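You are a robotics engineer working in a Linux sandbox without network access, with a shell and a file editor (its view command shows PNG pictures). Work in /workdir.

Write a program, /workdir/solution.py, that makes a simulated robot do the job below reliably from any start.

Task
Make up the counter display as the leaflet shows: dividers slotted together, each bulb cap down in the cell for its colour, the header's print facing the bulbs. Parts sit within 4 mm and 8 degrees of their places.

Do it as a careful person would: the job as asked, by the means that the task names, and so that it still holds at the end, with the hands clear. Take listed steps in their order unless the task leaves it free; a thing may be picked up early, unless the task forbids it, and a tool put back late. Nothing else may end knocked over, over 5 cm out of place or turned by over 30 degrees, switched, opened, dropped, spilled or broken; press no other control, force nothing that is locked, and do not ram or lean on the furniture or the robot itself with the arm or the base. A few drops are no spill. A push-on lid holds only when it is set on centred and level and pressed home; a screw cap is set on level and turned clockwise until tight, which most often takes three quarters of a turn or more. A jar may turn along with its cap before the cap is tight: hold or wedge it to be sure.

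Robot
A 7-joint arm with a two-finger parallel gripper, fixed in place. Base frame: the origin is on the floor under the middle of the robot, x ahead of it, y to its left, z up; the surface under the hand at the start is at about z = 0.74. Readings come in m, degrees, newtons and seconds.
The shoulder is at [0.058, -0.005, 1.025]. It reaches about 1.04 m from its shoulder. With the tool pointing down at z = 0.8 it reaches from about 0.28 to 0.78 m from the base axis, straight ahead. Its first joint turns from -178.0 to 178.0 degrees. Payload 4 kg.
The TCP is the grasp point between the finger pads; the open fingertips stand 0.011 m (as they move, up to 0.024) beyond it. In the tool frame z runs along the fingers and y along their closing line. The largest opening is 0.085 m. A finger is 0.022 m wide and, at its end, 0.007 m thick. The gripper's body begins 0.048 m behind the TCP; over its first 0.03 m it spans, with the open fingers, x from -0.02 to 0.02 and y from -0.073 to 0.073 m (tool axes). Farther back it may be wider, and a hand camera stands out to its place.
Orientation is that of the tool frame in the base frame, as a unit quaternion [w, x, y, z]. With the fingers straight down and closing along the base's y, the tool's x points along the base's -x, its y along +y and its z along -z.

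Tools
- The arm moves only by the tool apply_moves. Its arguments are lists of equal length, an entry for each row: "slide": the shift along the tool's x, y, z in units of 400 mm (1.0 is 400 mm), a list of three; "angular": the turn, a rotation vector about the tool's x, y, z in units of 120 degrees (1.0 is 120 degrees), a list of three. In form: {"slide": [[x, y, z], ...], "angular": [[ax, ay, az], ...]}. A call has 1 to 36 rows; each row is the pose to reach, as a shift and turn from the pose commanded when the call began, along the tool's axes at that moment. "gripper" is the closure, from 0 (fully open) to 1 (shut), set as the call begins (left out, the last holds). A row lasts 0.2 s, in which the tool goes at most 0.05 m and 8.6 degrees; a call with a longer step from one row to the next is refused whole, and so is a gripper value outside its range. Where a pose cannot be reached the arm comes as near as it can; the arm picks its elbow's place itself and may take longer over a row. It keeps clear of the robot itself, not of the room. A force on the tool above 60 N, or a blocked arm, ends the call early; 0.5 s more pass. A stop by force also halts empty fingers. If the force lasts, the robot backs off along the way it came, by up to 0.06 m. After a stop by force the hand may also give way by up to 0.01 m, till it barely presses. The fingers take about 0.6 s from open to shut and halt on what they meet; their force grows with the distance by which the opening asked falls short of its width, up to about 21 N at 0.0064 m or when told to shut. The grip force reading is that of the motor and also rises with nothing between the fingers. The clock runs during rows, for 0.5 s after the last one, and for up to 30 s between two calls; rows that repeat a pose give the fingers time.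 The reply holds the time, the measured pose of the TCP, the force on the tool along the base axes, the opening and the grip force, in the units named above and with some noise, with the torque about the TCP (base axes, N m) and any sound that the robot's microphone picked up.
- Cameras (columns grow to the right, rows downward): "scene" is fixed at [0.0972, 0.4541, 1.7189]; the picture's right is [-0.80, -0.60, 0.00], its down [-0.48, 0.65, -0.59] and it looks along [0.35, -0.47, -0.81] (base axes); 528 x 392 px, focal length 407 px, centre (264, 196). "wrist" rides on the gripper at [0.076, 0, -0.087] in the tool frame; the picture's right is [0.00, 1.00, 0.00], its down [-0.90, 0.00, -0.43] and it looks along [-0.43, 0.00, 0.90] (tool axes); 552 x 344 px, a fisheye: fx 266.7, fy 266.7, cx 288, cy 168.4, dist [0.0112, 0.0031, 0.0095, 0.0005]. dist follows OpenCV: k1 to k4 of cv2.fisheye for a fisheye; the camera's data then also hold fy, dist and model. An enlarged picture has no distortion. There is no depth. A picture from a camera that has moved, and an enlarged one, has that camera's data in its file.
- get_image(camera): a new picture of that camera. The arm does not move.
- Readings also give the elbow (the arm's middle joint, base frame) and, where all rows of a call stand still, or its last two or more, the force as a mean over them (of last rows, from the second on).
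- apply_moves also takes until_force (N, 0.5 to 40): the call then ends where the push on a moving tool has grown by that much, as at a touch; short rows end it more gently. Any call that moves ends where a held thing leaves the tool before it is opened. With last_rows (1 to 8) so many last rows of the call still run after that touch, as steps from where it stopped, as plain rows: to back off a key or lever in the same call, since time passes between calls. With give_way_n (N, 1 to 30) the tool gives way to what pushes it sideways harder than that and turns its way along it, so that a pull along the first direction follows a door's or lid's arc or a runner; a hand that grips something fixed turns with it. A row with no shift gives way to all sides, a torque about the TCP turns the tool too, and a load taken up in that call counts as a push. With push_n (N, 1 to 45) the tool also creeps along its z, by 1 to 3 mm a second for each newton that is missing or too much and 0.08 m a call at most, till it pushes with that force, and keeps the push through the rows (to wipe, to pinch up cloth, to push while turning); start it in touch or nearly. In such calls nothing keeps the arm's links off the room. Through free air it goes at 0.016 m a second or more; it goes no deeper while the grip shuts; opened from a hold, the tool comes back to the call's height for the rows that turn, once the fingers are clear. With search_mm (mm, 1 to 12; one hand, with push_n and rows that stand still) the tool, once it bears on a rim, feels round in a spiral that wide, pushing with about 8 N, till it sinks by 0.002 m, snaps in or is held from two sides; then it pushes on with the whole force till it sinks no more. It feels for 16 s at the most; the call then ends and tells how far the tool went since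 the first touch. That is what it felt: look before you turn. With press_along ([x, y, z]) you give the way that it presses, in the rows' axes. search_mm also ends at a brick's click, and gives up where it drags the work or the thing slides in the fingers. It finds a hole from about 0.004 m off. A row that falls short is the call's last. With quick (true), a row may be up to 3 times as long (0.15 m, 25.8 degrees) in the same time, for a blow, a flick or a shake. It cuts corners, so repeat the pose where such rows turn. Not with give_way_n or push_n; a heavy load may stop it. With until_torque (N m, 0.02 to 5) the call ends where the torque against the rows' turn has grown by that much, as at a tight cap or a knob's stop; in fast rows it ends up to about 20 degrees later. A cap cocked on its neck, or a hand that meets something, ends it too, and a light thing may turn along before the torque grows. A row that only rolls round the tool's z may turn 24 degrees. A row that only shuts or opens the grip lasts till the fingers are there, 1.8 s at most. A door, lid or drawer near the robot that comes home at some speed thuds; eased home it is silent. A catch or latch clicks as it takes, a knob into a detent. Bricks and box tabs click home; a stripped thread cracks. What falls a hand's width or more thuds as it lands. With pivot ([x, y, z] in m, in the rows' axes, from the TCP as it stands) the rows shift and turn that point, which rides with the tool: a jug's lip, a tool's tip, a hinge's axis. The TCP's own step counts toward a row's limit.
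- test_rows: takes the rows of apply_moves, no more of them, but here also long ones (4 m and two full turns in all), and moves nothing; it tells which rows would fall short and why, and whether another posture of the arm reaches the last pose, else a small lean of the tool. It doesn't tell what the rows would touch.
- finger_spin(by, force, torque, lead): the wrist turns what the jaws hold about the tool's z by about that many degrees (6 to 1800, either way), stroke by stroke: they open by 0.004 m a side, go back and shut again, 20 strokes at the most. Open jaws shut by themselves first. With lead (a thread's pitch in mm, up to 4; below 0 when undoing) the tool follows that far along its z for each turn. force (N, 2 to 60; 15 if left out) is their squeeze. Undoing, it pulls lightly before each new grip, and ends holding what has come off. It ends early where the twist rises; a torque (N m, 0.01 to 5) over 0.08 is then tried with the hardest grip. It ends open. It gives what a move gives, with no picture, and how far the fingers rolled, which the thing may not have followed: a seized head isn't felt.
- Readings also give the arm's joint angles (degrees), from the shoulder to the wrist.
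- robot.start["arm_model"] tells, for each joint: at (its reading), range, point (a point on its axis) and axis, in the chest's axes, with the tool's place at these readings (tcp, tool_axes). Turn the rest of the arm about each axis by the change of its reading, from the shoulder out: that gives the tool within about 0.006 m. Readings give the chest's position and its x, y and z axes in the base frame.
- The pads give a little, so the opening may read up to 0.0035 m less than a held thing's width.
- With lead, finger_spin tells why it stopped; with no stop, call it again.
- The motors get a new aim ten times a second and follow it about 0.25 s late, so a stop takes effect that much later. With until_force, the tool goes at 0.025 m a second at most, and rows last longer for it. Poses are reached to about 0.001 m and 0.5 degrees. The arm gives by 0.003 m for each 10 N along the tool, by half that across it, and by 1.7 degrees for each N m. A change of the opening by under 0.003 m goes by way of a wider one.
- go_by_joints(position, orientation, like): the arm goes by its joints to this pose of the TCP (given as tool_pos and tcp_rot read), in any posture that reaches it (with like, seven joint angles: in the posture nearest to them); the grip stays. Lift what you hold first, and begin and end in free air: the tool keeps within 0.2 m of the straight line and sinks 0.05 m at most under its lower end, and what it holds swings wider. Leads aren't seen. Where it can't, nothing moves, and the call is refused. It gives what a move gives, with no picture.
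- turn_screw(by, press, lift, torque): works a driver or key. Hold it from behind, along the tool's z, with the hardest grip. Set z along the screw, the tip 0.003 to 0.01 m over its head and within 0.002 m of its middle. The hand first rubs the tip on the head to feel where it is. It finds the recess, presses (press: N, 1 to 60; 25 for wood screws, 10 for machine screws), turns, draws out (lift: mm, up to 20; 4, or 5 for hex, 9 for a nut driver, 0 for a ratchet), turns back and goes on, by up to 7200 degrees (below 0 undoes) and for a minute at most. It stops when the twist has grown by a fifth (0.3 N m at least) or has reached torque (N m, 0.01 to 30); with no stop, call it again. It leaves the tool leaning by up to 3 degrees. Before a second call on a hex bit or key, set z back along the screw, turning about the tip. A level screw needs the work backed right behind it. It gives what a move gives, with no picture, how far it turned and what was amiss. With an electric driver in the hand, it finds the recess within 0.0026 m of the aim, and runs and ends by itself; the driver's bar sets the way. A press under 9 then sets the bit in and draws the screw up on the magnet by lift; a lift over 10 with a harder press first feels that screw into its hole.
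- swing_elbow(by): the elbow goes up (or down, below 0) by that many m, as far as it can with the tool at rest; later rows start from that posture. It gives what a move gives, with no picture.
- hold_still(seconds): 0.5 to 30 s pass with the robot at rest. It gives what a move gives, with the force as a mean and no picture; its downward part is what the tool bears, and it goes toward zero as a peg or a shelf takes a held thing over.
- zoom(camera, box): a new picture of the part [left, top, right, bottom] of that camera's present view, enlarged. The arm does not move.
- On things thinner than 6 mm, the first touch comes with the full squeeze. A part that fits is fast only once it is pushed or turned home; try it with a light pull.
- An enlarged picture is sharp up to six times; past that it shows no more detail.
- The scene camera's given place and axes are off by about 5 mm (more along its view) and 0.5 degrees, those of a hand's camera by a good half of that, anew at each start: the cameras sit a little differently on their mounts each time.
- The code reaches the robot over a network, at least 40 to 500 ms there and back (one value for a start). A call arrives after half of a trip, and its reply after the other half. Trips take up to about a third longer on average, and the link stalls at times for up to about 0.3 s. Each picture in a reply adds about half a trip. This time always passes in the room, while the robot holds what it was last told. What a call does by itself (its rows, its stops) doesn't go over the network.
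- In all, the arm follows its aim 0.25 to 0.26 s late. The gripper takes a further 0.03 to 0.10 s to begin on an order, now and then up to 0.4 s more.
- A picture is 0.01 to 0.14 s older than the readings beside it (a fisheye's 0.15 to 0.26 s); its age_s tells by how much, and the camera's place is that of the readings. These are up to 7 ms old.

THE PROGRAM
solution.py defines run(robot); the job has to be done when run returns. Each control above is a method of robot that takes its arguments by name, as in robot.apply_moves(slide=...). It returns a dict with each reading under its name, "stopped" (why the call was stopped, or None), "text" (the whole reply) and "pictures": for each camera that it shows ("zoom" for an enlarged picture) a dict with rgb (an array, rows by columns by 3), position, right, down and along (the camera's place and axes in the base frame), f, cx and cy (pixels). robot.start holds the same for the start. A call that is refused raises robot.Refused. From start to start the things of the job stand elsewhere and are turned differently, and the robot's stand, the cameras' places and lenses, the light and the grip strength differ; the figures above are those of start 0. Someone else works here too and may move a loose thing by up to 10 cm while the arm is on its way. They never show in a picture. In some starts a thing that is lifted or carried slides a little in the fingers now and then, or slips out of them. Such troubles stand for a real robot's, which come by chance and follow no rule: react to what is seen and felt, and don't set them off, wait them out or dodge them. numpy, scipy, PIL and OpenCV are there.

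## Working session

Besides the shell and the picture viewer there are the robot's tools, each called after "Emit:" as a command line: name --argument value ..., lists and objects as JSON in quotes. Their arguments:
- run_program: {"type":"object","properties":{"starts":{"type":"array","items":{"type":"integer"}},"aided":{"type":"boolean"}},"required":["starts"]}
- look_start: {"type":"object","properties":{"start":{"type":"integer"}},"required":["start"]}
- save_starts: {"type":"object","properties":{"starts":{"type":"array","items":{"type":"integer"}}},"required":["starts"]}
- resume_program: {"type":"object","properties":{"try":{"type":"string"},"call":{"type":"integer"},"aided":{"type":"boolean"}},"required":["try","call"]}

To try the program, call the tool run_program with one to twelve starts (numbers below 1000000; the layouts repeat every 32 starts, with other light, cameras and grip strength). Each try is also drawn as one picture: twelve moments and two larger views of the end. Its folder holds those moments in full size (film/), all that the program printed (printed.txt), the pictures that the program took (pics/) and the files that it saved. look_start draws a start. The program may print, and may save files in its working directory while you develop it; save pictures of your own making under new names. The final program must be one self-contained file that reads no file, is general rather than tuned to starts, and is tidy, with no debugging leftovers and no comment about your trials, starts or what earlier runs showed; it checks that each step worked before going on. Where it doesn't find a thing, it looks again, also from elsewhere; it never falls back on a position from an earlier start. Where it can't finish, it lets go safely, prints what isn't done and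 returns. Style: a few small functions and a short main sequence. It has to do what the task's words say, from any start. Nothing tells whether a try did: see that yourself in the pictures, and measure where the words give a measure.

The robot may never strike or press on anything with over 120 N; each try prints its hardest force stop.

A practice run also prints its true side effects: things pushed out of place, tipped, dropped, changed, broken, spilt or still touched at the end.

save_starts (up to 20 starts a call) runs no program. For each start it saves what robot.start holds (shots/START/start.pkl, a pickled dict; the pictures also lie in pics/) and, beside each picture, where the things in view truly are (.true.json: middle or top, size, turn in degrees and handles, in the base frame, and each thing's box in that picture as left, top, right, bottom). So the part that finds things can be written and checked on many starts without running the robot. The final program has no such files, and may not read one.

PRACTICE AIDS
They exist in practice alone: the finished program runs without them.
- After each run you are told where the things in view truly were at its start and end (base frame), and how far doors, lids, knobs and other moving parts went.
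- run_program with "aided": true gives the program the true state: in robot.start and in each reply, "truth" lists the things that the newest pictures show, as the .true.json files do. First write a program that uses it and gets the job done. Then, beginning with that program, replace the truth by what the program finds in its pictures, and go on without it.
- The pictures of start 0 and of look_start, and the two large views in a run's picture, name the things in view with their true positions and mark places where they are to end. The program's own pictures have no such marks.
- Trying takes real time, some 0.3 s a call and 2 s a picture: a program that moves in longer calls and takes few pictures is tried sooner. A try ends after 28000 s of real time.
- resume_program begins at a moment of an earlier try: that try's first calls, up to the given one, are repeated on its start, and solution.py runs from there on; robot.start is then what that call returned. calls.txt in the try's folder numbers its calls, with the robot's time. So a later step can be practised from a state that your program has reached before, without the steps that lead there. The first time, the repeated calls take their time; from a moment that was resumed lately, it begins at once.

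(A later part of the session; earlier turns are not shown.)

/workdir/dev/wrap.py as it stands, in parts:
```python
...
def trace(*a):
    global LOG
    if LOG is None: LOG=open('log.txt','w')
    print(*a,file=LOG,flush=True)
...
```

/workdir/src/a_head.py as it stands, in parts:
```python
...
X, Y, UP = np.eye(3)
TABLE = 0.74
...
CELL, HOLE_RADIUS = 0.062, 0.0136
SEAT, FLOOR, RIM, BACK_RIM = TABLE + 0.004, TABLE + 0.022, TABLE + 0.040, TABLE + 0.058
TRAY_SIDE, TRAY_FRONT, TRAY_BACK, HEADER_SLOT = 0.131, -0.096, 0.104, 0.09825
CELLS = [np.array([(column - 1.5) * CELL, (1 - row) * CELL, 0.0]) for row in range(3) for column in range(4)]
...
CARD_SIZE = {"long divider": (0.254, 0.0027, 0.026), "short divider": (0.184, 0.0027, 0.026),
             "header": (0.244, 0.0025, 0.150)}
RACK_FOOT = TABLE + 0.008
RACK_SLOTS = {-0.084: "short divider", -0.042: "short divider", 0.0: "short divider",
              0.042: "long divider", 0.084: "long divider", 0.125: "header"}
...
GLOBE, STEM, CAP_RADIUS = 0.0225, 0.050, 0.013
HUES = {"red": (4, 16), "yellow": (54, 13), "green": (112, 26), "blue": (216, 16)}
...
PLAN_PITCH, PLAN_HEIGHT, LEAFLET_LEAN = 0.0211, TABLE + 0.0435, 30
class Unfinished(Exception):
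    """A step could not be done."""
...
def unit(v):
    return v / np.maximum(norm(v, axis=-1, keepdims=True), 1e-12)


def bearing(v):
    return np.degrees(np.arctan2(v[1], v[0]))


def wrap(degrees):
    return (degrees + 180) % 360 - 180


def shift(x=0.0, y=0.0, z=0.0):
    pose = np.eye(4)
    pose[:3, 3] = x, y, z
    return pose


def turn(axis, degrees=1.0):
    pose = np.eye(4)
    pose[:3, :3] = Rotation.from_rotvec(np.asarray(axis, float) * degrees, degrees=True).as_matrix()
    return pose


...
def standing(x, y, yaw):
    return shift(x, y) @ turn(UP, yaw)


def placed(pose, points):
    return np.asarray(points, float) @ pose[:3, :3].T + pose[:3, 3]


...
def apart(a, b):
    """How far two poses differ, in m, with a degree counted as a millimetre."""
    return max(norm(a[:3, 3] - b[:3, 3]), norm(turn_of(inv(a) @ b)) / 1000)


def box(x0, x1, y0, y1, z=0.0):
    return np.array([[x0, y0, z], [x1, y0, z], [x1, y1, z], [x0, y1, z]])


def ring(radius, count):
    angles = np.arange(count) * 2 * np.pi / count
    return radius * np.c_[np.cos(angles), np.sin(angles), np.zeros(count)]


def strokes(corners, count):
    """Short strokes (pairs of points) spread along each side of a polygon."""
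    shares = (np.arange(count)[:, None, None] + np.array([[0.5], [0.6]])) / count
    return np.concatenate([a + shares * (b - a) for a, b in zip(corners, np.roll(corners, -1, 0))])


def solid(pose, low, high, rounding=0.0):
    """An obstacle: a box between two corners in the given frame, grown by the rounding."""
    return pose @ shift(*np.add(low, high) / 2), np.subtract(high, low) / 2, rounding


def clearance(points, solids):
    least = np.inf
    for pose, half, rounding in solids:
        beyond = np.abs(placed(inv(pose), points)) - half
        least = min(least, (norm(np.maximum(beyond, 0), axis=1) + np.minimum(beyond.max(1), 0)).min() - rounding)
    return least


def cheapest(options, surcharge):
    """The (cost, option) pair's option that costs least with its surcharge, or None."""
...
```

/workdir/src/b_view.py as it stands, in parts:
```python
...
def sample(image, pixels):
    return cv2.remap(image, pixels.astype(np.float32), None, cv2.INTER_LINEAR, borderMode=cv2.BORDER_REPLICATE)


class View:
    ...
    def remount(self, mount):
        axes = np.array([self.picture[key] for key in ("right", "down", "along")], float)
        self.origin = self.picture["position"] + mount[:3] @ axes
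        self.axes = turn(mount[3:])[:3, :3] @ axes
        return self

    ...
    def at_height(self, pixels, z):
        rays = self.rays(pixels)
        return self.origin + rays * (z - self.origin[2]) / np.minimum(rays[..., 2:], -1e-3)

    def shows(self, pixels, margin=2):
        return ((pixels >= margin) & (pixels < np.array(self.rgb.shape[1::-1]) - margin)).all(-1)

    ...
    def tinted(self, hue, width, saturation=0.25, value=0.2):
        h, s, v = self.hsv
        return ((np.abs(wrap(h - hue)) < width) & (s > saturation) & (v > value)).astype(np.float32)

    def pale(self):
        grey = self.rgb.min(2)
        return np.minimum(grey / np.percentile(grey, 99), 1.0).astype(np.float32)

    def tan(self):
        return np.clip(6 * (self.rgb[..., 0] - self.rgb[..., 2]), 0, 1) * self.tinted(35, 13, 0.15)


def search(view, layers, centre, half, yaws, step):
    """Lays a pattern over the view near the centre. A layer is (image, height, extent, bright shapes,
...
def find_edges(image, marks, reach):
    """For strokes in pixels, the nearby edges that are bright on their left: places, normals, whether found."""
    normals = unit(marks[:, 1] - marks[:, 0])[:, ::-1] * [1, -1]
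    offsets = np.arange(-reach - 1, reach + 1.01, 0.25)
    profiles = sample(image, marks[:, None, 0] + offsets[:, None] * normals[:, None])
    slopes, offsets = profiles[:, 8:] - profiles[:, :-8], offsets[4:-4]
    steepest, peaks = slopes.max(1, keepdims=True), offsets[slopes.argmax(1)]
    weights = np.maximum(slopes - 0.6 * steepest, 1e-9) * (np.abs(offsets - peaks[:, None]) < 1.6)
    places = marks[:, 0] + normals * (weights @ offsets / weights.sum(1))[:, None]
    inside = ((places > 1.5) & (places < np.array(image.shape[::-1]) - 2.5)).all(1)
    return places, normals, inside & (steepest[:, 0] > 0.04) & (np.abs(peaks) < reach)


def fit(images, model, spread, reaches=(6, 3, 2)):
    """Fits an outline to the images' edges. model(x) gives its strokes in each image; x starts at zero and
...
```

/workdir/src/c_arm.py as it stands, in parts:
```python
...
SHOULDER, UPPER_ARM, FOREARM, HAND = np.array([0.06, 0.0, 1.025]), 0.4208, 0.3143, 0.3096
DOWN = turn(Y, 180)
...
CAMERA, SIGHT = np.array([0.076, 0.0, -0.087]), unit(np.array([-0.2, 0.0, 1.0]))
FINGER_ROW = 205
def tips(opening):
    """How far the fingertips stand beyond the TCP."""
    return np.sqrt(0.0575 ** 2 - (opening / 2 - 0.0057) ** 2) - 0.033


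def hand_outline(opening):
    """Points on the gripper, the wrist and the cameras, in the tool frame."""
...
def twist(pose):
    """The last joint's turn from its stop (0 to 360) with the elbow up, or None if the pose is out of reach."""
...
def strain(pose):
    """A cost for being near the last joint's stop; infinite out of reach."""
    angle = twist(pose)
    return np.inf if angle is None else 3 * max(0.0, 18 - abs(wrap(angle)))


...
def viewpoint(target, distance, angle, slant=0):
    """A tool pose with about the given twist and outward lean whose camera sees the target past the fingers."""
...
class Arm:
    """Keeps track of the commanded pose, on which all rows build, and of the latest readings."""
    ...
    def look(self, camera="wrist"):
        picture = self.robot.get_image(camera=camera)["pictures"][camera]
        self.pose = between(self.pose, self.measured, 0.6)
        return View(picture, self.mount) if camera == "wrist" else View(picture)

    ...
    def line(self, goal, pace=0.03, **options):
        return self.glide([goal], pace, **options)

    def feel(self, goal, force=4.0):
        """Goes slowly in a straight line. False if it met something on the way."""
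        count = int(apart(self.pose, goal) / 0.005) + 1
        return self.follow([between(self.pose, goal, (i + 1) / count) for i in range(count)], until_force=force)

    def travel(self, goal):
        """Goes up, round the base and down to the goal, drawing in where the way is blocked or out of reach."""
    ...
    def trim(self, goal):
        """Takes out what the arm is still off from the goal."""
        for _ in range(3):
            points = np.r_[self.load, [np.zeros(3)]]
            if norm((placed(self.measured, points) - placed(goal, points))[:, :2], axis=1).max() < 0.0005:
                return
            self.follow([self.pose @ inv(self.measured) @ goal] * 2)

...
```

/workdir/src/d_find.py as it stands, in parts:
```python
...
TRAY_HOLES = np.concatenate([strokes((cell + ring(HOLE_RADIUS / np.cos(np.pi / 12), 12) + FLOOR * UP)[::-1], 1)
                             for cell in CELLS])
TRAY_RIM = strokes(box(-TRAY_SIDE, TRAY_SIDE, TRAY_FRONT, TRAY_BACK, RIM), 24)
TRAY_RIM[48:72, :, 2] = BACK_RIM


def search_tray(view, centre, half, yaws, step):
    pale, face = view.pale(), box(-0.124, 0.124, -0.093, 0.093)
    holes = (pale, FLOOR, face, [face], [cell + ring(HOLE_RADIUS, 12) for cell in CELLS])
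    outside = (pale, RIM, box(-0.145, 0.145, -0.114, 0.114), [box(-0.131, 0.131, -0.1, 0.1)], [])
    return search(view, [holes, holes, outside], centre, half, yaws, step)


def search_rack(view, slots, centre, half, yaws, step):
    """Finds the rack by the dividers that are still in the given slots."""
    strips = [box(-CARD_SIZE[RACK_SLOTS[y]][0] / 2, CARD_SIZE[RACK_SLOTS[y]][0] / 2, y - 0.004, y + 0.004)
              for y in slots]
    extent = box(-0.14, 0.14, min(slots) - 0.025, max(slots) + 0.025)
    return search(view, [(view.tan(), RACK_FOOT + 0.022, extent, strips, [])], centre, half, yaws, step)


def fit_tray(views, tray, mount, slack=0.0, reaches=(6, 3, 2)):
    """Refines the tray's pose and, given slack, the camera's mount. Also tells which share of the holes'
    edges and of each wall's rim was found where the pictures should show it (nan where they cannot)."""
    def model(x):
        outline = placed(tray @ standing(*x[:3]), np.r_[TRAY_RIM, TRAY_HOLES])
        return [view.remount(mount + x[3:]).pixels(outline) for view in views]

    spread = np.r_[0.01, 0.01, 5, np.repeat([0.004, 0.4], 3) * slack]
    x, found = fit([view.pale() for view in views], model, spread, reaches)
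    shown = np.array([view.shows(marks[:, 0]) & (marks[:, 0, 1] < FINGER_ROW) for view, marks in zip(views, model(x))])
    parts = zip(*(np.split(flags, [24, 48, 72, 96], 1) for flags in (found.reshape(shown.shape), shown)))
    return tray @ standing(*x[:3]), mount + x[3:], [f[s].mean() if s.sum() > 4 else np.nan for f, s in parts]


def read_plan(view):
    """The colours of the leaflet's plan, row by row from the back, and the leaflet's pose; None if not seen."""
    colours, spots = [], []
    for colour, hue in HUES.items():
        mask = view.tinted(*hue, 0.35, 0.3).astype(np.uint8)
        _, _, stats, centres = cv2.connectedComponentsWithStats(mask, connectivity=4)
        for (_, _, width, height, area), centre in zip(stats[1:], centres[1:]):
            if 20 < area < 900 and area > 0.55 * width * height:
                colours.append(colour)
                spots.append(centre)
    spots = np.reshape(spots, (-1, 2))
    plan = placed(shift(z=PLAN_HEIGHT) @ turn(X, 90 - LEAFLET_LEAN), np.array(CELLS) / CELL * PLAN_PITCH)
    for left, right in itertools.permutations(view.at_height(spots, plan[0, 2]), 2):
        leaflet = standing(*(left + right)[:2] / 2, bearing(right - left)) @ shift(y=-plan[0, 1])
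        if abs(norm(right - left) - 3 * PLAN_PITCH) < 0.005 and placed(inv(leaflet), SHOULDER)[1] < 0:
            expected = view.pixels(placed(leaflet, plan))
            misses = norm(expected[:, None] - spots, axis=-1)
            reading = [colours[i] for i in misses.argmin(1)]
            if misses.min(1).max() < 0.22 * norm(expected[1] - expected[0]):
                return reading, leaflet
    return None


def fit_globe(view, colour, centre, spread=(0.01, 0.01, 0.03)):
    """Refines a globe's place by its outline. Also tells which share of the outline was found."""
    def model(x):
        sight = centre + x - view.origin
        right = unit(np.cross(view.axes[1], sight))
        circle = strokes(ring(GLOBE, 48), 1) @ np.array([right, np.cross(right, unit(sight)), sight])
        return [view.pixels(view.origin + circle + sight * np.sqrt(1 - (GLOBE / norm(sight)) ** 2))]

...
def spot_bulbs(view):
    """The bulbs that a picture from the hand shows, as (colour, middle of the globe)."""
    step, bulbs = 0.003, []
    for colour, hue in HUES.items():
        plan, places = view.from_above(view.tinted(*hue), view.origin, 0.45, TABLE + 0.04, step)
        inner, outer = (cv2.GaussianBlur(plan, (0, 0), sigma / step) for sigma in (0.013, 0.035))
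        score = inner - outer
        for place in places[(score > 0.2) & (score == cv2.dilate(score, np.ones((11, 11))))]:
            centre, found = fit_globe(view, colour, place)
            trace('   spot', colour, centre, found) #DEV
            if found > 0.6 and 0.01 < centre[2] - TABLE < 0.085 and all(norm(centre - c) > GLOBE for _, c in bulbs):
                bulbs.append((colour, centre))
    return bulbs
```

View /workdir/v/m.png

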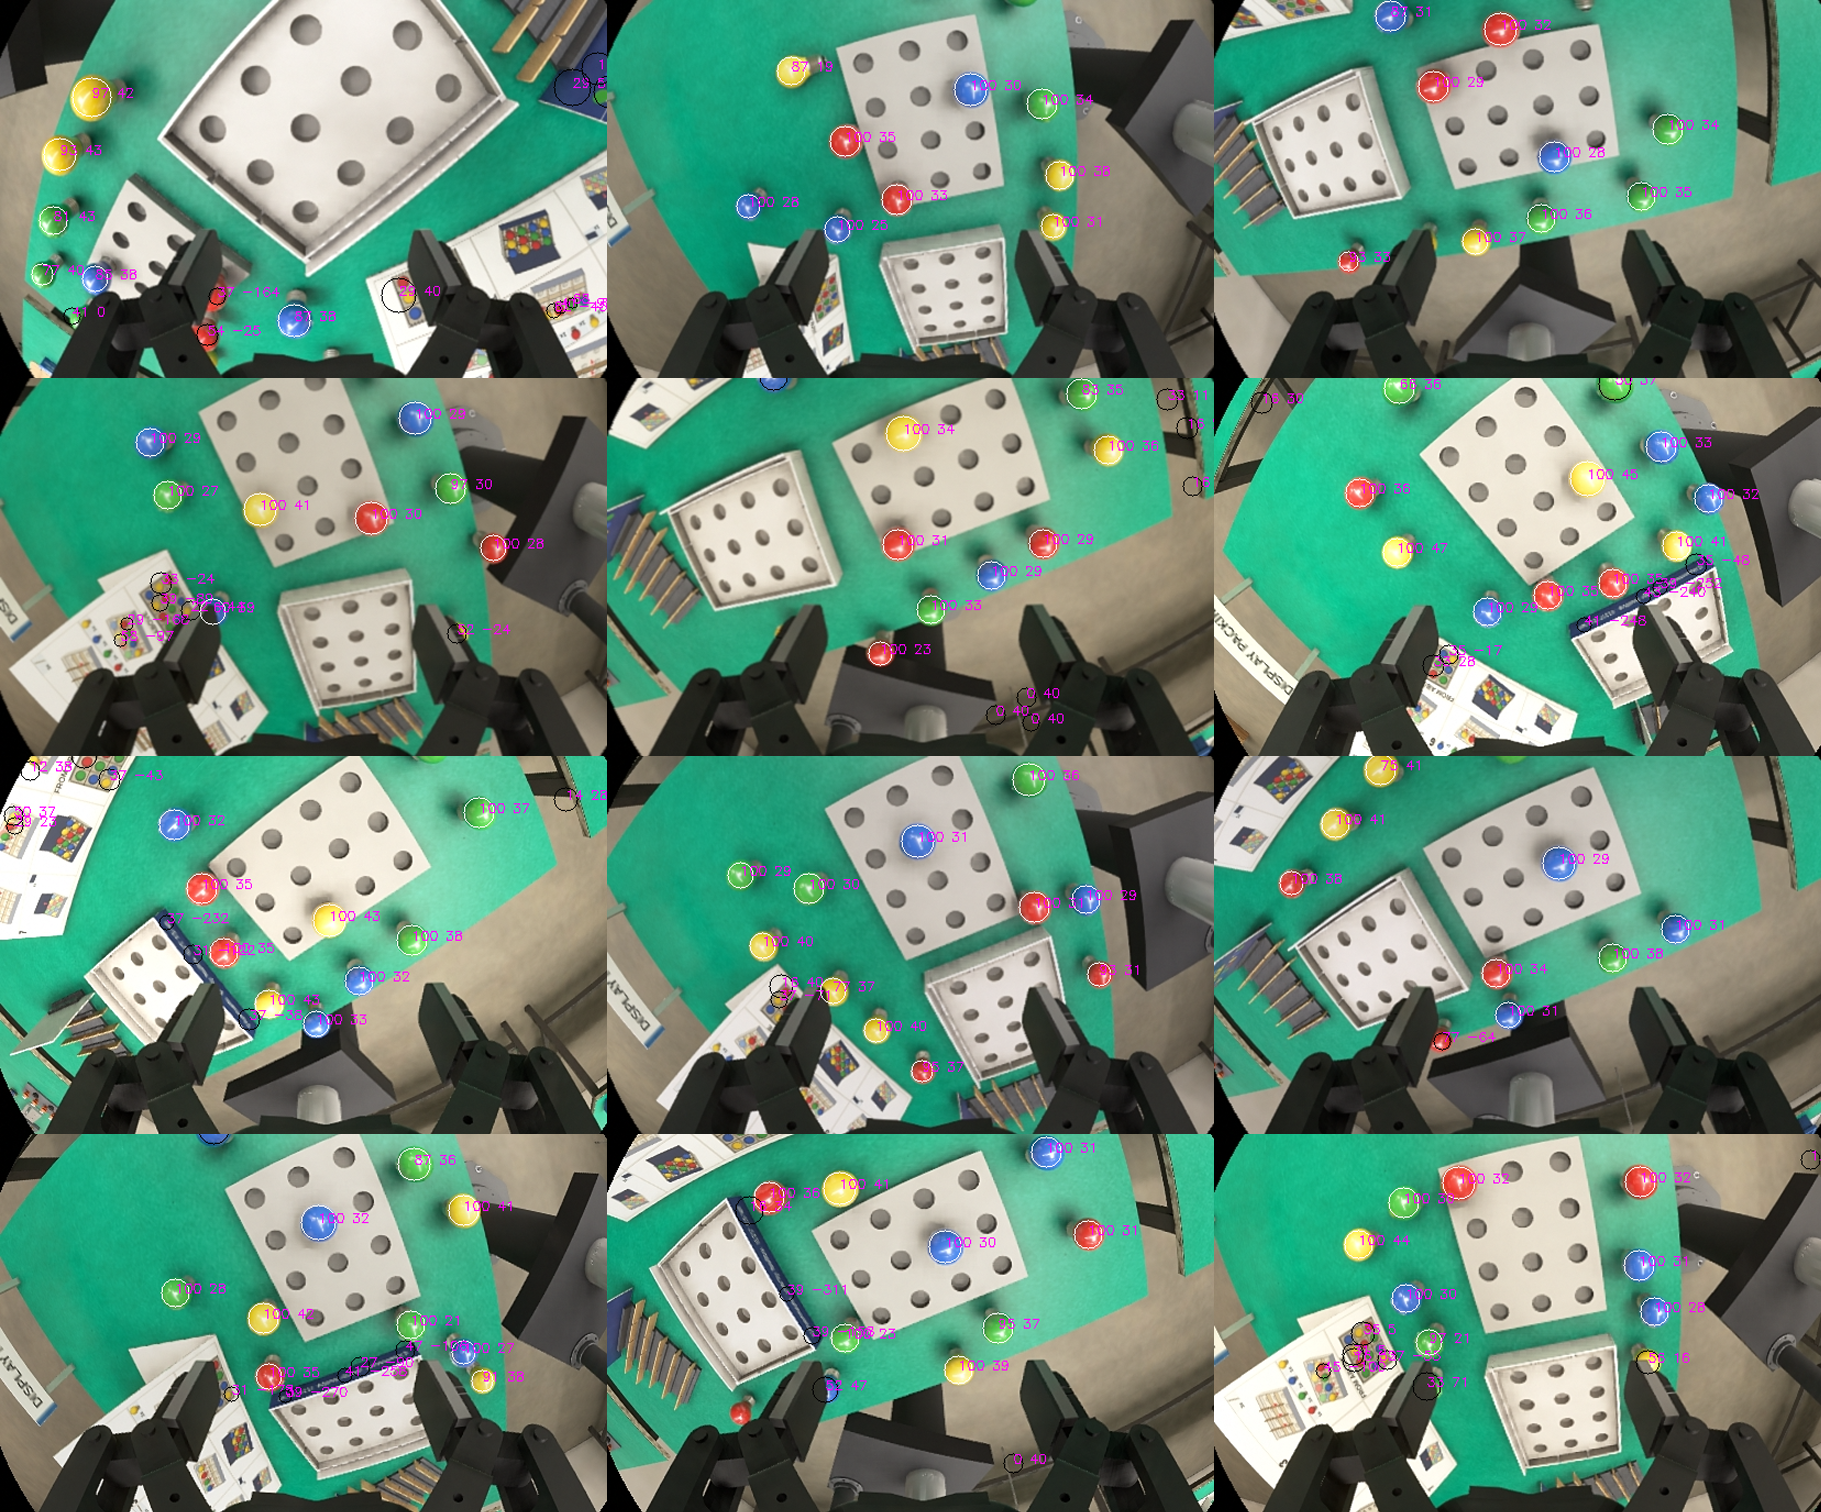

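```bash
cd /workdir; python - <<'E'
p='src/a_head.py'; t=open(p).read()
t=t.replace('''    pose[:3, :3] = Rotation.from_rotvec(np.asarray(axis, float) * degrees, degrees=True).as_matrix()
''','''    pose[:3, :3] = cv2.Rodrigues(np.asarray(axis, float) * np.radians(degrees))[0]
''')
open(p,'w').write(t)
p='src/d_find.py'; t=open(p).read()
a=t.index('def fit_tray'); b=t.index('def read_plan')
t=t[:a]+'''def fit_tray(views, tray, mount, slack=0.0, reaches=(6, 3, 2)):
    """Refines the tray's pose and, given slack, the camera's mount. The pose is None unless the holes and
    each wall's rim were found where the pictures should show them."""
    def model(x):
        outline = placed(tray @ standing(*x[:3]), np.r_[TRAY_RIM, TRAY_HOLES])
        return [view.remount(mount + x[3:]).pixels(outline) for view in views]

    spread = np.r_[0.01, 0.01, 5, np.repeat([0.004, 0.4], 3) * slack]
    x, found = fit([view.pale() * view.uncovered() for view in views], model, spread, reaches)
    shown = np.array([np.isfinite(sample(view.uncovered(), marks)).all(1) & view.shows(marks[:, 0])
                      for view, marks in zip(views, model(x))])
    parts = zip(*(np.split(flags, [24, 48, 72, 96], 1) for flags in (found.reshape(shown.shape), shown)))
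    parts = [(hits[seen].sum(), seen.sum()) for hits, seen in parts]
    trace('   tray fit', x[:3], [(int(a), int(b)) for a, b in parts]) #DEV
    sure = sum(hits for hits, _ in parts) > 30 and all(hits > 0.4 * seen - 3 for hits, seen in parts)
    return tray @ standing(*x[:3]) if sure else None, mount + x[3:]


def fit_card(view, kind, card, spread):
    """Refines a card's place and yaw by its top edge and its ends; None if the edge is not there."""
    length, thickness, height = CARD_SIZE[kind]
    eye = placed(inv(card), view.origin)
    sides = strokes(box(-length / 2, length / 2, -thickness / 2, thickness / 2), 40).reshape(4, 40, 2, 3)
    outline = [sides[i] for i, sign in ((0, -1), (2, 1)) if kind == "header" or sign * eye[1] < 0.012]
    for end, sign in ((sides[1], 1), (sides[3], -1)):
        drop = CHAMFER if sign * eye[0] < length / 2 else height - CHAMFER
        outline.append(end[14:26:2] - drop * UP)
    outline = np.concatenate(outline)
    image = view.rgb @ np.float32((1, 0, 0) if kind == "header" else (1, 0, -1))
    image[FINGER_ROW:] = np.nan
    x, found = fit([image], lambda x: [view.pixels(placed(card @ standing(*x), outline))], np.array(spread), (9, 5, 2))
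    pixels = view.pixels(placed(card @ standing(*x), outline[:, 0]))
    shown = view.shows(pixels) & (pixels[:, 1] < FINGER_ROW - 5)
    trace('   card fit', x, found[:-12].sum(), shown[:-12].sum(), found[-12:].astype(int), shown[-12:].astype(int)) #DEV
    return card @ standing(*x) if found.sum() > max(8, 0.55 * shown.sum()) else None


'''+t[b:]
t=t.replace('''        circle = strokes(ring(GLOBE, 48), 1) @''','''        radius = GLOBE - LIMB * norm(sight) / view.picture["f"]
        circle = strokes(ring(radius, 48), 1) @''')
t=t.replace('''            trace('   spot', colour, centre, found) #DEV
''','')
t=t.replace("TRAY_RIM[48:72, :, 2] = BACK_RIM\n","TRAY_RIM[48:72, :, 2] = BACK_RIM\nLIMB = 0.7  # pixels by which a globe's shaded rim makes it look smaller\n")
t=t.replace('''def fit_tray(''','''def search_header(view, centre, yaws):
    """Finds the rack by the header's white top edge."""
    y = max(RACK_SLOTS)
    edge = (view.pale(), RACK_FOOT + CARD_SIZE["header"][2], box(-0.135, 0.135, -0.008, 0.008),
            [box(-0.122, 0.122, -0.001, 0.001)], [])
    return [(score, pose @ shift(y=-y)) for score, pose in search(view, [edge], centre, 0.13, yaws, 0.0015)]


def fit_tray(''')
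open(p,'w').write(t)
p='src/a_head.py'; t=open(p).read()
t=t.replace("RACK_FOOT = TABLE + 0.008\n","RACK_FOOT, CHAMFER = TABLE + 0.008, 0.002\n")
open(p,'w').write(t)
p='src/b_view.py'; t=open(p).read()
t=t.replace('''    def tan(self):''','''    def uncovered(self):
        """One where nothing of a bulb, a divider or the hand is near, else not a number."""
        covered = sum(self.tinted(*hue, 0.4, 0.45) for hue in HUES.values()) + self.tinted(35, 13, 0.35)
        covered[FINGER_ROW - 10:] += self.hsv[2][FINGER_ROW - 10:] < 0.25
        return np.where(cv2.dilate(covered, np.ones((3, 3))) > 0, np.nan, 1).astype(np.float32)

    def tan(self):''')
t=t.replace("    slopes, offsets = profiles[:, 8:] - profiles[:, :-8], offsets[4:-4]","    slopes, offsets = np.nan_to_num(profiles[:, 8:] - profiles[:, :-8]), offsets[4:-4]")
open(p,'w').write(t)
E
cat > src/e_job.py <<'E'


# ---------------------------------------------------------------- what is known of the bench

HOVER = TABLE + 0.088  # a carried thing waits with its lowest point at this height


class Bench:
    """Where the things stand, as last seen."""

    def __init__(self, arm):
        self.arm = arm
        self.tray = self.rack = self.leaflet = self.plan = None
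        self.slots, self.loose, self.seated = list(RACK_SLOTS), [], []

    def card(self, slot):
        return self.rack @ shift(0, slot, RACK_FOOT + CARD_SIZE[RACK_SLOTS[slot]][2])

    def obstacles(self, slots, with_tray):
        """What the hand must keep off, each with a margin."""
        solids = [solid(shift(z=TABLE), (-2, -2, -1), (2, 2, 0.002))] + self.arm.keep_off
        solids += [card_solid(RACK_SLOTS[slot], self.card(slot), 0.005) for slot in slots]
        solids += [solid(shift(*centre), (0, 0, -STEM), (0, 0, 0), GLOBE + 0.004) for _, centre in self.loose]
        solids += [(self.tray @ pose, half, rounding) for pose, half, rounding in self.seated]
        if with_tray:
            solids += [solid(self.tray, (-TRAY_SIDE, TRAY_FRONT, 0), (TRAY_SIDE, TRAY_BACK, RIM), 0.003),
                       solid(self.tray, (-TRAY_SIDE, HEADER_SLOT, 0), (TRAY_SIDE, TRAY_BACK, BACK_RIM), 0.003)]
        return solids

    def note_bulbs(self, view):
        """Updates the loose bulbs: those that the view shows, and those that it should show but does not."""
        seen = [(colour, centre) for colour, centre in spot_bulbs(view)
                if np.abs(placed(inv(self.tray), centre)[:2] / (TRAY_SIDE, TRAY_BACK)).max() > 1]
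        kept = []
        for colour, centre in self.loose:
            pixel, sight = view.pixels(centre), unit(centre - view.origin)
            again = any(colour == c and norm(np.cross(sight, other - view.origin)) < GLOBE for c, other in seen)
            gone = view.shows(pixel, 5) and sample(view.tinted(160, 12), pixel[None, None])[0, 0] > 0.5
            if not again and not gone:
                kept.append((colour, centre))
        self.loose = kept + [(colour, at_rest(view, centre)) for colour, centre in seen]


def card_solid(kind, card, margin):
    length, thickness, height = CARD_SIZE[kind]
    return solid(card, (-length / 2, -thickness / 2, -height), (length / 2, thickness / 2, 0), margin)


def at_rest(view, centre):
    """Moves a globe along its line of sight to the height of a standing or a lying bulb, if it is near that."""
    z = min((TABLE + STEM + 0.001, TABLE + GLOBE), key=lambda z: abs(z - centre[2]))
    return view.at_height(view.pixels(centre), z) if abs(z - centre[2]) < 0.02 else centre


def crowding(points, solids):
    """A cost for coming too near the obstacles."""
    gap = clearance(points, solids)
    return np.inf if gap < -0.004 else 8000 * max(0.0, 0.002 - gap)


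def look_at(arm, target, distance, angle=None, slant=0):
    """A picture of the target from above; unless told otherwise, the wrist turns as little as it can."""
    arm.travel(viewpoint(target, distance, np.clip(arm.joints[6] + 180, 30, 330) if angle is None else angle, slant))
    return arm.look()


def survey(bench):
    """Finds the rack and the tray, and from the tray's look how the hand's camera sits on its mount."""
    arm, scene = bench.arm, bench.arm.look("scene")
    bench.rack = search_rack(scene, bench.slots[:-1], (0.35, 0.15), 0.7, np.arange(0, 360, 4), 0.004)[0][1]
    guesses = [pose for _, pose in search_tray(scene, (0.35, 0.15), 0.6, np.arange(0, 180, 4), 0.004)[:2]]
    for guess in sorted(guesses, key=lambda pose: norm((pose - bench.rack)[:2, 3])):
        view = look_at(arm, placed(guess, FLOOR * UP), 0.33)
        for _, pose in search_tray(view, guess[:2, 3], 0.15, np.arange(0, 180, 3), 0.003):
            for flip in (0, 180):
                bench.tray, _ = fit_tray([view], pose @ turn(UP, flip), arm.mount, 1.0)
                if bench.tray is not None and calibrate(bench):
                    return
    raise Unfinished("the tray was not found")


def calibrate(bench):
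    arm, middle = bench.arm, placed(bench.tray, FLOOR * UP)
    aside = turn(UP, bearing(middle - SHOULDER))[:3, 1]
    shots = [(315, 0.30, 0.0, 18), (225, 0.26, 0.06, 0), (135, 0.28, -0.06, -10), (45, 0.30, 0.0, 18)]
    views = [look_at(arm, middle + off * aside, distance, angle, slant)
             for angle, distance, off, slant in (shots if arm.joints[6] > 0 else shots[::-1])]
    tray, mount = fit_tray(views, bench.tray, arm.mount, 1.0, (9, 4, 2, 2))
    if tray is not None:
        bench.tray, arm.mount = tray, mount
        trace('TRAY', tray[:2, 3], bearing(tray[:, 0]), mount) #DEV
        for view in views:
            bench.note_bulbs(view)
    return tray is not None


def find_tray(bench):
    """Looks for the tray from above, around where it last stood."""
    for distance, angle in ((0.34, None), (0.40, 90), (0.40, 270)):
        view = look_at(bench.arm, placed(bench.tray, FLOOR * UP), distance, angle)
        tray, _ = fit_tray([view], bench.tray, bench.arm.mount)
        yaws = bearing(bench.tray[:, 0]) + np.arange(-45, 46, 2)
        for _, guess in search_tray(view, bench.tray[:2, 3], 0.14, yaws, 0.003) if tray is None else []:
            tray = fit_tray([view], guess, bench.arm.mount)[0] if tray is None else tray
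        if tray is not None:
            bench.tray = tray
            return
    raise Unfinished("the tray was not found again")


def read_leaflet(bench):
    """Reads the plan of colours, looking beyond the tray in one direction after another."""
    offset = placed(bench.tray, FLOOR * UP) - SHOULDER
    for azimuth, slant in itertools.product((-12, -28, 5, 25), (25, 15)):
        target = SHOULDER + placed(turn(UP, azimuth), offset + 0.2 * unit(offset * [1, 1, 0]))
        found = read_plan(look_at(bench.arm, target, 0.38 - slant / 800, 25 if bench.arm.joints[6] < 0 else 335, slant))
        if found:
            bench.plan, leaflet = found
            face = leaflet @ shift(z=PLAN_HEIGHT) @ turn(X, -LEAFLET_LEAN)
            bench.arm.keep_off = [solid(face, (-0.342, 0, -0.045), (0.078, 0.15, 0.257), 0.008)]
            trace('PLAN', ''.join(c[0] for c in bench.plan)) #DEV
            return
    raise Unfinished("the leaflet's plan was not found")


def find_bulbs(bench, wanted):
    """Looks over the table on the side away from the rack until the wanted colours are all known."""
    start = bearing(bench.tray[:3, 3] - SHOULDER)
    way = np.sign(wrap(start - bearing(bench.rack[:3, 3] - SHOULDER)))
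    for azimuth, angle in itertools.chain(itertools.product((35, 65, 10), (None,)),
                                          itertools.product((80, 55, 30, 5, -20, -45), (90,))):
        known = [colour for colour, _ in bench.loose]
        if all(known.count(colour) >= wanted.count(colour) for colour in wanted):
            return
        target = SHOULDER + placed(turn(UP, start + way * azimuth), (0.52, 0, TABLE + STEM - SHOULDER[2]))
        bench.note_bulbs(look_at(bench.arm, target, 0.36, angle or (90 if bench.arm.joints[6] < 0 else 270)))
        trace('BULBS', [(c[0], p.round(3).tolist()) for c, p in bench.loose]) #DEV
E
cat > src/f_put.py <<'E'


# ---------------------------------------------------------------- putting a thing into the tray

def put(bench, seat, held, outline, entry, measure, overhang=0.0):
    """Sets the thing in the hand down at its seat in the tray's frame. held is its pose in the tool frame,
    measure(view, pose) refines its pose, entry is how far above its seat it may first touch.
    True once it is down, with the hand still shut."""
    arm = bench.arm
    rise = HOVER - placed(seat, outline)[:, 2].min()
    for attempt in range(5):
        arm.load = placed(held, outline)
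        down = bench.tray @ seat @ inv(held)
        if not arm.travel(shift(*rise * UP + overhang * unit(down[:3, 0] * [1, 1, 0])) @ down) and not arm.holds():
            return False
        view = arm.look()
        tray, seen = fit_tray([view], bench.tray, arm.mount)[0], measure(view, view.tool @ held)
        trace('   held', None if seen is None else (inv(held) @ inv(view.tool) @ seen)[:3, 3], 'tray', None if tray is None else (inv(bench.tray) @ tray)[:2, 3]) #DEV
        DEV.held(view.tool, held, seen) #DEV
        if tray is None:
            find_tray(bench)
            continue
        bench.tray, held = tray, held if seen is None else inv(view.tool) @ seen
        down = bench.tray @ seat @ inv(held)
        if overhang:
            arm.line(shift(z=rise) @ down)
        if arm.feel(shift(z=entry + 0.004) @ down):
            arm.trim(shift(z=entry + 0.004) @ down)
            arm.feel(shift(z=-entry - 0.007) @ arm.pose)
        trace('   short of seat', arm.measured[2, 3] - down[2, 3]) #DEV
        if arm.measured[2, 3] - down[2, 3] < 0.005:
            return arm.holds()
        arm.line(shift(z=0.015) @ arm.pose)
    return False


def let_go(arm, width):
    """Opens a little and draws the fingers out."""
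    arm.grip(width)
    arm.load = np.zeros((0, 3))
    arm.line(shift(z=0.02) @ arm.pose @ shift(z=-0.03))
E
cat > src/g_cards.py <<'E'


# ---------------------------------------------------------------- dividers and header

CARD_GAP = 0.019
GRIP_OFFSETS = {"long divider": np.arange(-0.091, 0.1, 0.013), "short divider": (-0.062, -0.014, 0, 0.014, 0.062),
                "header": np.arange(-0.108, 0.11, 0.012)}


def card_outline(kind):
    length, _, height = CARD_SIZE[kind]
    return strokes(box(-length / 2, length / 2, -height, 0), 8)[:, 0] @ turn(X, 90)[:3, :3].T


def plan_card_grip(bench, slot, seat):
    """Chooses how to hold a card: (tool in the card's frame, the hand's lean across the card at the rack).
    The lean keeps the hand off the header or brings the card within reach; the card follows it once lifted."""
    kind, card, down = RACK_SLOTS[slot], bench.card(slot), bench.tray @ seat
    length, _, height = CARD_SIZE[kind]
    depth, hinge, most = (0.014, 0.007, 18) if kind == "header" else (0.011, 0.016, 30)
    at_rack = bench.obstacles([other for other in bench.slots if other != slot], True)
    at_tray = bench.obstacles([other for other in bench.slots if other != slot], False)
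    hand, rise = hand_outline(CARD_GAP), HOVER - down[2, 3] + height

    def poses(offset, side, pitch, roll):
        grip = shift(offset, 0, -depth) @ turn(Y, pitch) @ turn(UP, side) @ DOWN @ shift(z=-tips(0))
        return grip, shift(z=-hinge) @ turn(X, roll) @ shift(z=hinge)

    def surcharge(option):
        grip, lean = poses(*option)
        pick, flip = card @ lean @ grip, option[-1] != 0 and kind != "header" and False
        cost = max(strain(pick), strain(pick @ shift(z=-0.045)), strain(shift(z=0.03) @ pick))
        cost += max(strain(down @ grip), strain(shift(z=rise) @ down @ grip))
        if cost == np.inf:
            return cost
        end = max(placed(inv(grip), [length / 2 * X, -length / 2 * X]), key=lambda point: point[0])
        slant = np.degrees(np.arctan2(CAMERA[0] - end[0], end[2] - CAMERA[2]))
        cost += 0.3 * abs(slant - 3) if -6 < slant < 25 else 25
        cost += abs(twist(pick) - twist(down @ grip)) / 60 + crowding(placed(down @ grip, hand), at_tray)
        swung = placed(shift(z=0.03) @ card @ lean, card_outline(kind))
        return cost + crowding(np.r_[placed(pick, hand), placed(pick @ shift(z=-0.045), hand), swung], at_rack)

    options = itertools.product(GRIP_OFFSETS[kind], (0, 180), range(-35, 36, 5), range(-most, most + 1, 3))
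    best = cheapest([(60 * abs(o[0]) + 0.7 * abs(o[2]) + 0.6 * abs(o[3]), o) for o in options], surcharge)
    trace('GRIP', kind, best, best and surcharge(best)) #DEV
    if best is None:
        raise Unfinished(f"a {kind} is out of reach")
    return poses(*best)


def find_card(bench, slot, angle):
    """Looks for the rack from above and takes its pose from the card in the slot."""
    kind, dividers = RACK_SLOTS[slot], bench.slots[:-1]
    for distance, turned in ((0.27, angle), (0.36, angle), (0.36, 360 - angle)):
        ahead = bench.card(slot) @ shift(y=-0.03 if kind == "header" else 0)
        view = look_at(bench.arm, ahead[:3, 3], distance, turned)
        yaws = bearing(bench.rack[:, 0]) + np.arange(-40, 41, 2)
        guesses = (search_rack(view, dividers, bench.rack[:2, 3], 0.14, yaws, 0.002) if dividers
                   else search_header(view, ahead[:2, 3], yaws))
        for score, rack in guesses[:1]:
            card = fit_card(view, kind, rack @ inv(bench.rack) @ bench.card(slot), (0.01, 0.01, 3))
            trace('   rack', score) #DEV
            if card is not None:
                bench.rack = card @ inv(bench.card(slot)) @ bench.rack
                return
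    raise Unfinished(f"a {kind} was not found")


def take_card(bench, slot, seat):
    """Lifts the card out of the rack. Returns its pose in the tool frame, or None."""
    arm, kind = bench.arm, RACK_SLOTS[slot]
    grip, lean = plan_card_grip(bench, slot, seat)
    expected = bench.rack
    find_card(bench, slot, np.clip(twist(bench.card(slot) @ lean @ grip), 25, 335))
    if apart(expected, bench.rack) > 0.003:
        grip, lean = plan_card_grip(bench, slot, seat)
    arm.travel(bench.card(slot) @ lean @ grip @ shift(z=-0.045), CARD_GAP)
    card = fit_card(arm.look(), kind, bench.card(slot), (0.002, 0.005, 2))
    DEV.card(card, kind) #DEV
    if card is None:
        return None
    if arm.feel(card @ lean @ grip) and 0.001 < arm.grip(0) < 0.009:
        if arm.line(shift(z=0.03) @ arm.pose, 0.008) and arm.holds():
            return inv(grip)
    let_go(arm, CARD_GAP)
    return None


def set_card(bench, slot, seat):
    """Takes the card from its slot in the rack to its seat in the tray."""
    kind = RACK_SLOTS[slot]
    entry = {"long divider": RIM - FLOOR, "short divider": CARD_SIZE[kind][2], "header": BACK_RIM - SEAT}[kind]
    for attempt in range(4):
        held = take_card(bench, slot, seat)
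        if held is None:
            continue
        if put(bench, seat, held, card_outline(kind), entry,
               lambda view, card: fit_card(view, kind, card, (0.004, 0.001, 0.5)), 0.03 * (kind == "header")):
            let_go(bench.arm, 0.013)
            bench.slots.remove(slot)
            bench.seated.append(card_solid(kind, seat, 0.0))
            return
        raise Unfinished(f"a {kind} would not go in")
    raise Unfinished(f"a {kind} could not be taken")
E
cat > src/h_bulbs.py <<'E'


# ---------------------------------------------------------------- bulbs

BULB_GAP, BULB_DEPTH = 0.07, 0.008
BULB_OUTLINE = np.r_[ring(GLOBE, 8), ring(CAP_RADIUS, 4) - STEM * UP]


def plan_bulb_grip(bench, bulb, cell):
    """Chooses how to hold a bulb: (tool pose at the bulb, the bulb's pose in the tool frame, its seat)."""
    others = [entry for entry in bench.loose if norm(entry[1] - bulb[:3, 3]) > GLOBE]
    loose, bench.loose = bench.loose, others
    at_bulb, at_tray = bench.obstacles(bench.slots, True), bench.obstacles(bench.slots, False)
    bench.loose = loose
    wide, narrow, now = hand_outline(BULB_GAP), hand_outline(2 * GLOBE + 0.005), bench.arm.joints[6] + 180

    def poses(yaw, pitch, corner):
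        grip = turn(Y, pitch) @ DOWN @ shift(z=BULB_DEPTH - tips(2 * GLOBE))
        return bulb @ turn(UP, yaw) @ grip, inv(grip), shift(*cell + (SEAT + STEM) * UP) @ turn(UP, corner)

    def surcharge(option):
        pick, held, seat = poses(*option)
        down = bench.tray @ seat @ inv(held)
        cost = max(strain(pick), strain(pick @ shift(z=-0.06)), strain(shift(z=0.03) @ pick))
        cost += max(strain(down), strain(shift(z=HOVER - SEAT) @ down))
        if cost == np.inf:
            return cost
        cost += (abs(twist(pick) - now) + abs(twist(pick) - twist(down))) / 30
        return cost + crowding(placed(pick, wide), at_bulb) + crowding(placed(shift(z=0.005) @ down, narrow), at_tray)

    options = itertools.product(range(0, 360, 15), range(-40, 41, 8), (45, 135, 225, 315))
    best = cheapest([(abs(option[1]), option) for option in options], surcharge)
    trace('GRIP bulb', best, best and surcharge(best)) #DEV
    return best and poses(*best)


def measure_bulb(view, colour, bulb):
    centre, found = fit_globe(view, colour, bulb[:3, 3], (0.003, 0.003, 0.003))
    trace('   globe', found) #DEV
    return shift(*centre - bulb[:3, 3]) @ bulb if found > 0.25 else None


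def take_bulb(bench, colour, cell):
    """Lifts a bulb of the colour. Returns its pose in the tool frame and its seat, or None."""
    arm = bench.arm
    find_bulbs(bench, [colour])
    choices = [centre for c, centre in bench.loose if c == colour]
    if not choices:
        raise Unfinished(f"no {colour} bulb was found")
    centre = min(choices, key=lambda centre: norm((centre - bench.tray[:3, 3])[:2]) - 20 * centre[2])
    plan = plan_bulb_grip(bench, shift(*centre), cell)
    if plan is None:
        raise Unfinished(f"a {colour} bulb is out of reach")
    pick, held, seat = plan
    bench.note_bulbs(look_at(arm, centre, 0.26, np.clip(twist(pick), 25, 335)))
    seen = min((c for k, c in bench.loose if k == colour), key=lambda c: norm(c - centre), default=None)
    if seen is None or norm(seen - centre) > 0.02:
        return None
    pick = shift(*seen - centre) @ pick
    arm.travel(pick @ shift(z=-0.06), BULB_GAP)
    view = arm.look()
    centre, found = fit_globe(view, colour, seen)
    DEV.bulb(centre, seen, found) #DEV
    if found < 0.6:
        return None
    centre = at_rest(view, centre)
    if arm.feel(shift(*centre - seen) @ pick) and 0.038 < arm.grip(0) < 0.05:
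        bench.loose = [entry for entry in bench.loose if norm(entry[1] - centre) > GLOBE]
        if arm.line(shift(z=0.03) @ arm.pose, 0.012) and arm.holds():
            return held, seat
    let_go(arm, BULB_GAP)
    return None


def set_bulb(bench, colour, cell):
    for attempt in range(5):
        taken = take_bulb(bench, colour, cell)
        if taken is None:
            continue
        held, seat = taken
        if put(bench, seat, held, BULB_OUTLINE, FLOOR - SEAT, lambda view, bulb: measure_bulb(view, colour, bulb)):
            let_go(bench.arm, 2 * GLOBE + 0.005)
            bench.seated.append(solid(seat, (0, 0, -STEM), (0, 0, 0), GLOBE))
            return
        raise Unfinished(f"a {colour} bulb would not go in")
    raise Unfinished(f"a {colour} bulb could not be taken")
E
cat > src/z_main.py <<'E'


# ---------------------------------------------------------------- the job

def make_up_display(bench):
    survey(bench)
    read_leaflet(bench)
    top = FLOOR + CARD_SIZE["long divider"][2]
    for slot, y in ((0.042, CELL / 2), (0.084, -CELL / 2)):
        set_card(bench, slot, shift(0, y, top))
    for slot, x in ((0.0, -CELL), (-0.042, 0), (-0.084, CELL)):
        set_card(bench, slot, shift(x, 0, top) @ turn(UP, 90))
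    find_bulbs(bench, bench.plan)
    for colour, cell in zip(bench.plan, CELLS):
        set_bulb(bench, colour, cell)
    set_card(bench, max(RACK_SLOTS), shift(0, HEADER_SLOT, SEAT + CARD_SIZE["header"][2]))


def run(robot):
    bench = Bench(Arm(robot))
    try:
        make_up_display(bench)
    except Unfinished as trouble:
        print("Not finished:", trouble)
E
```

```text
(no output)
```

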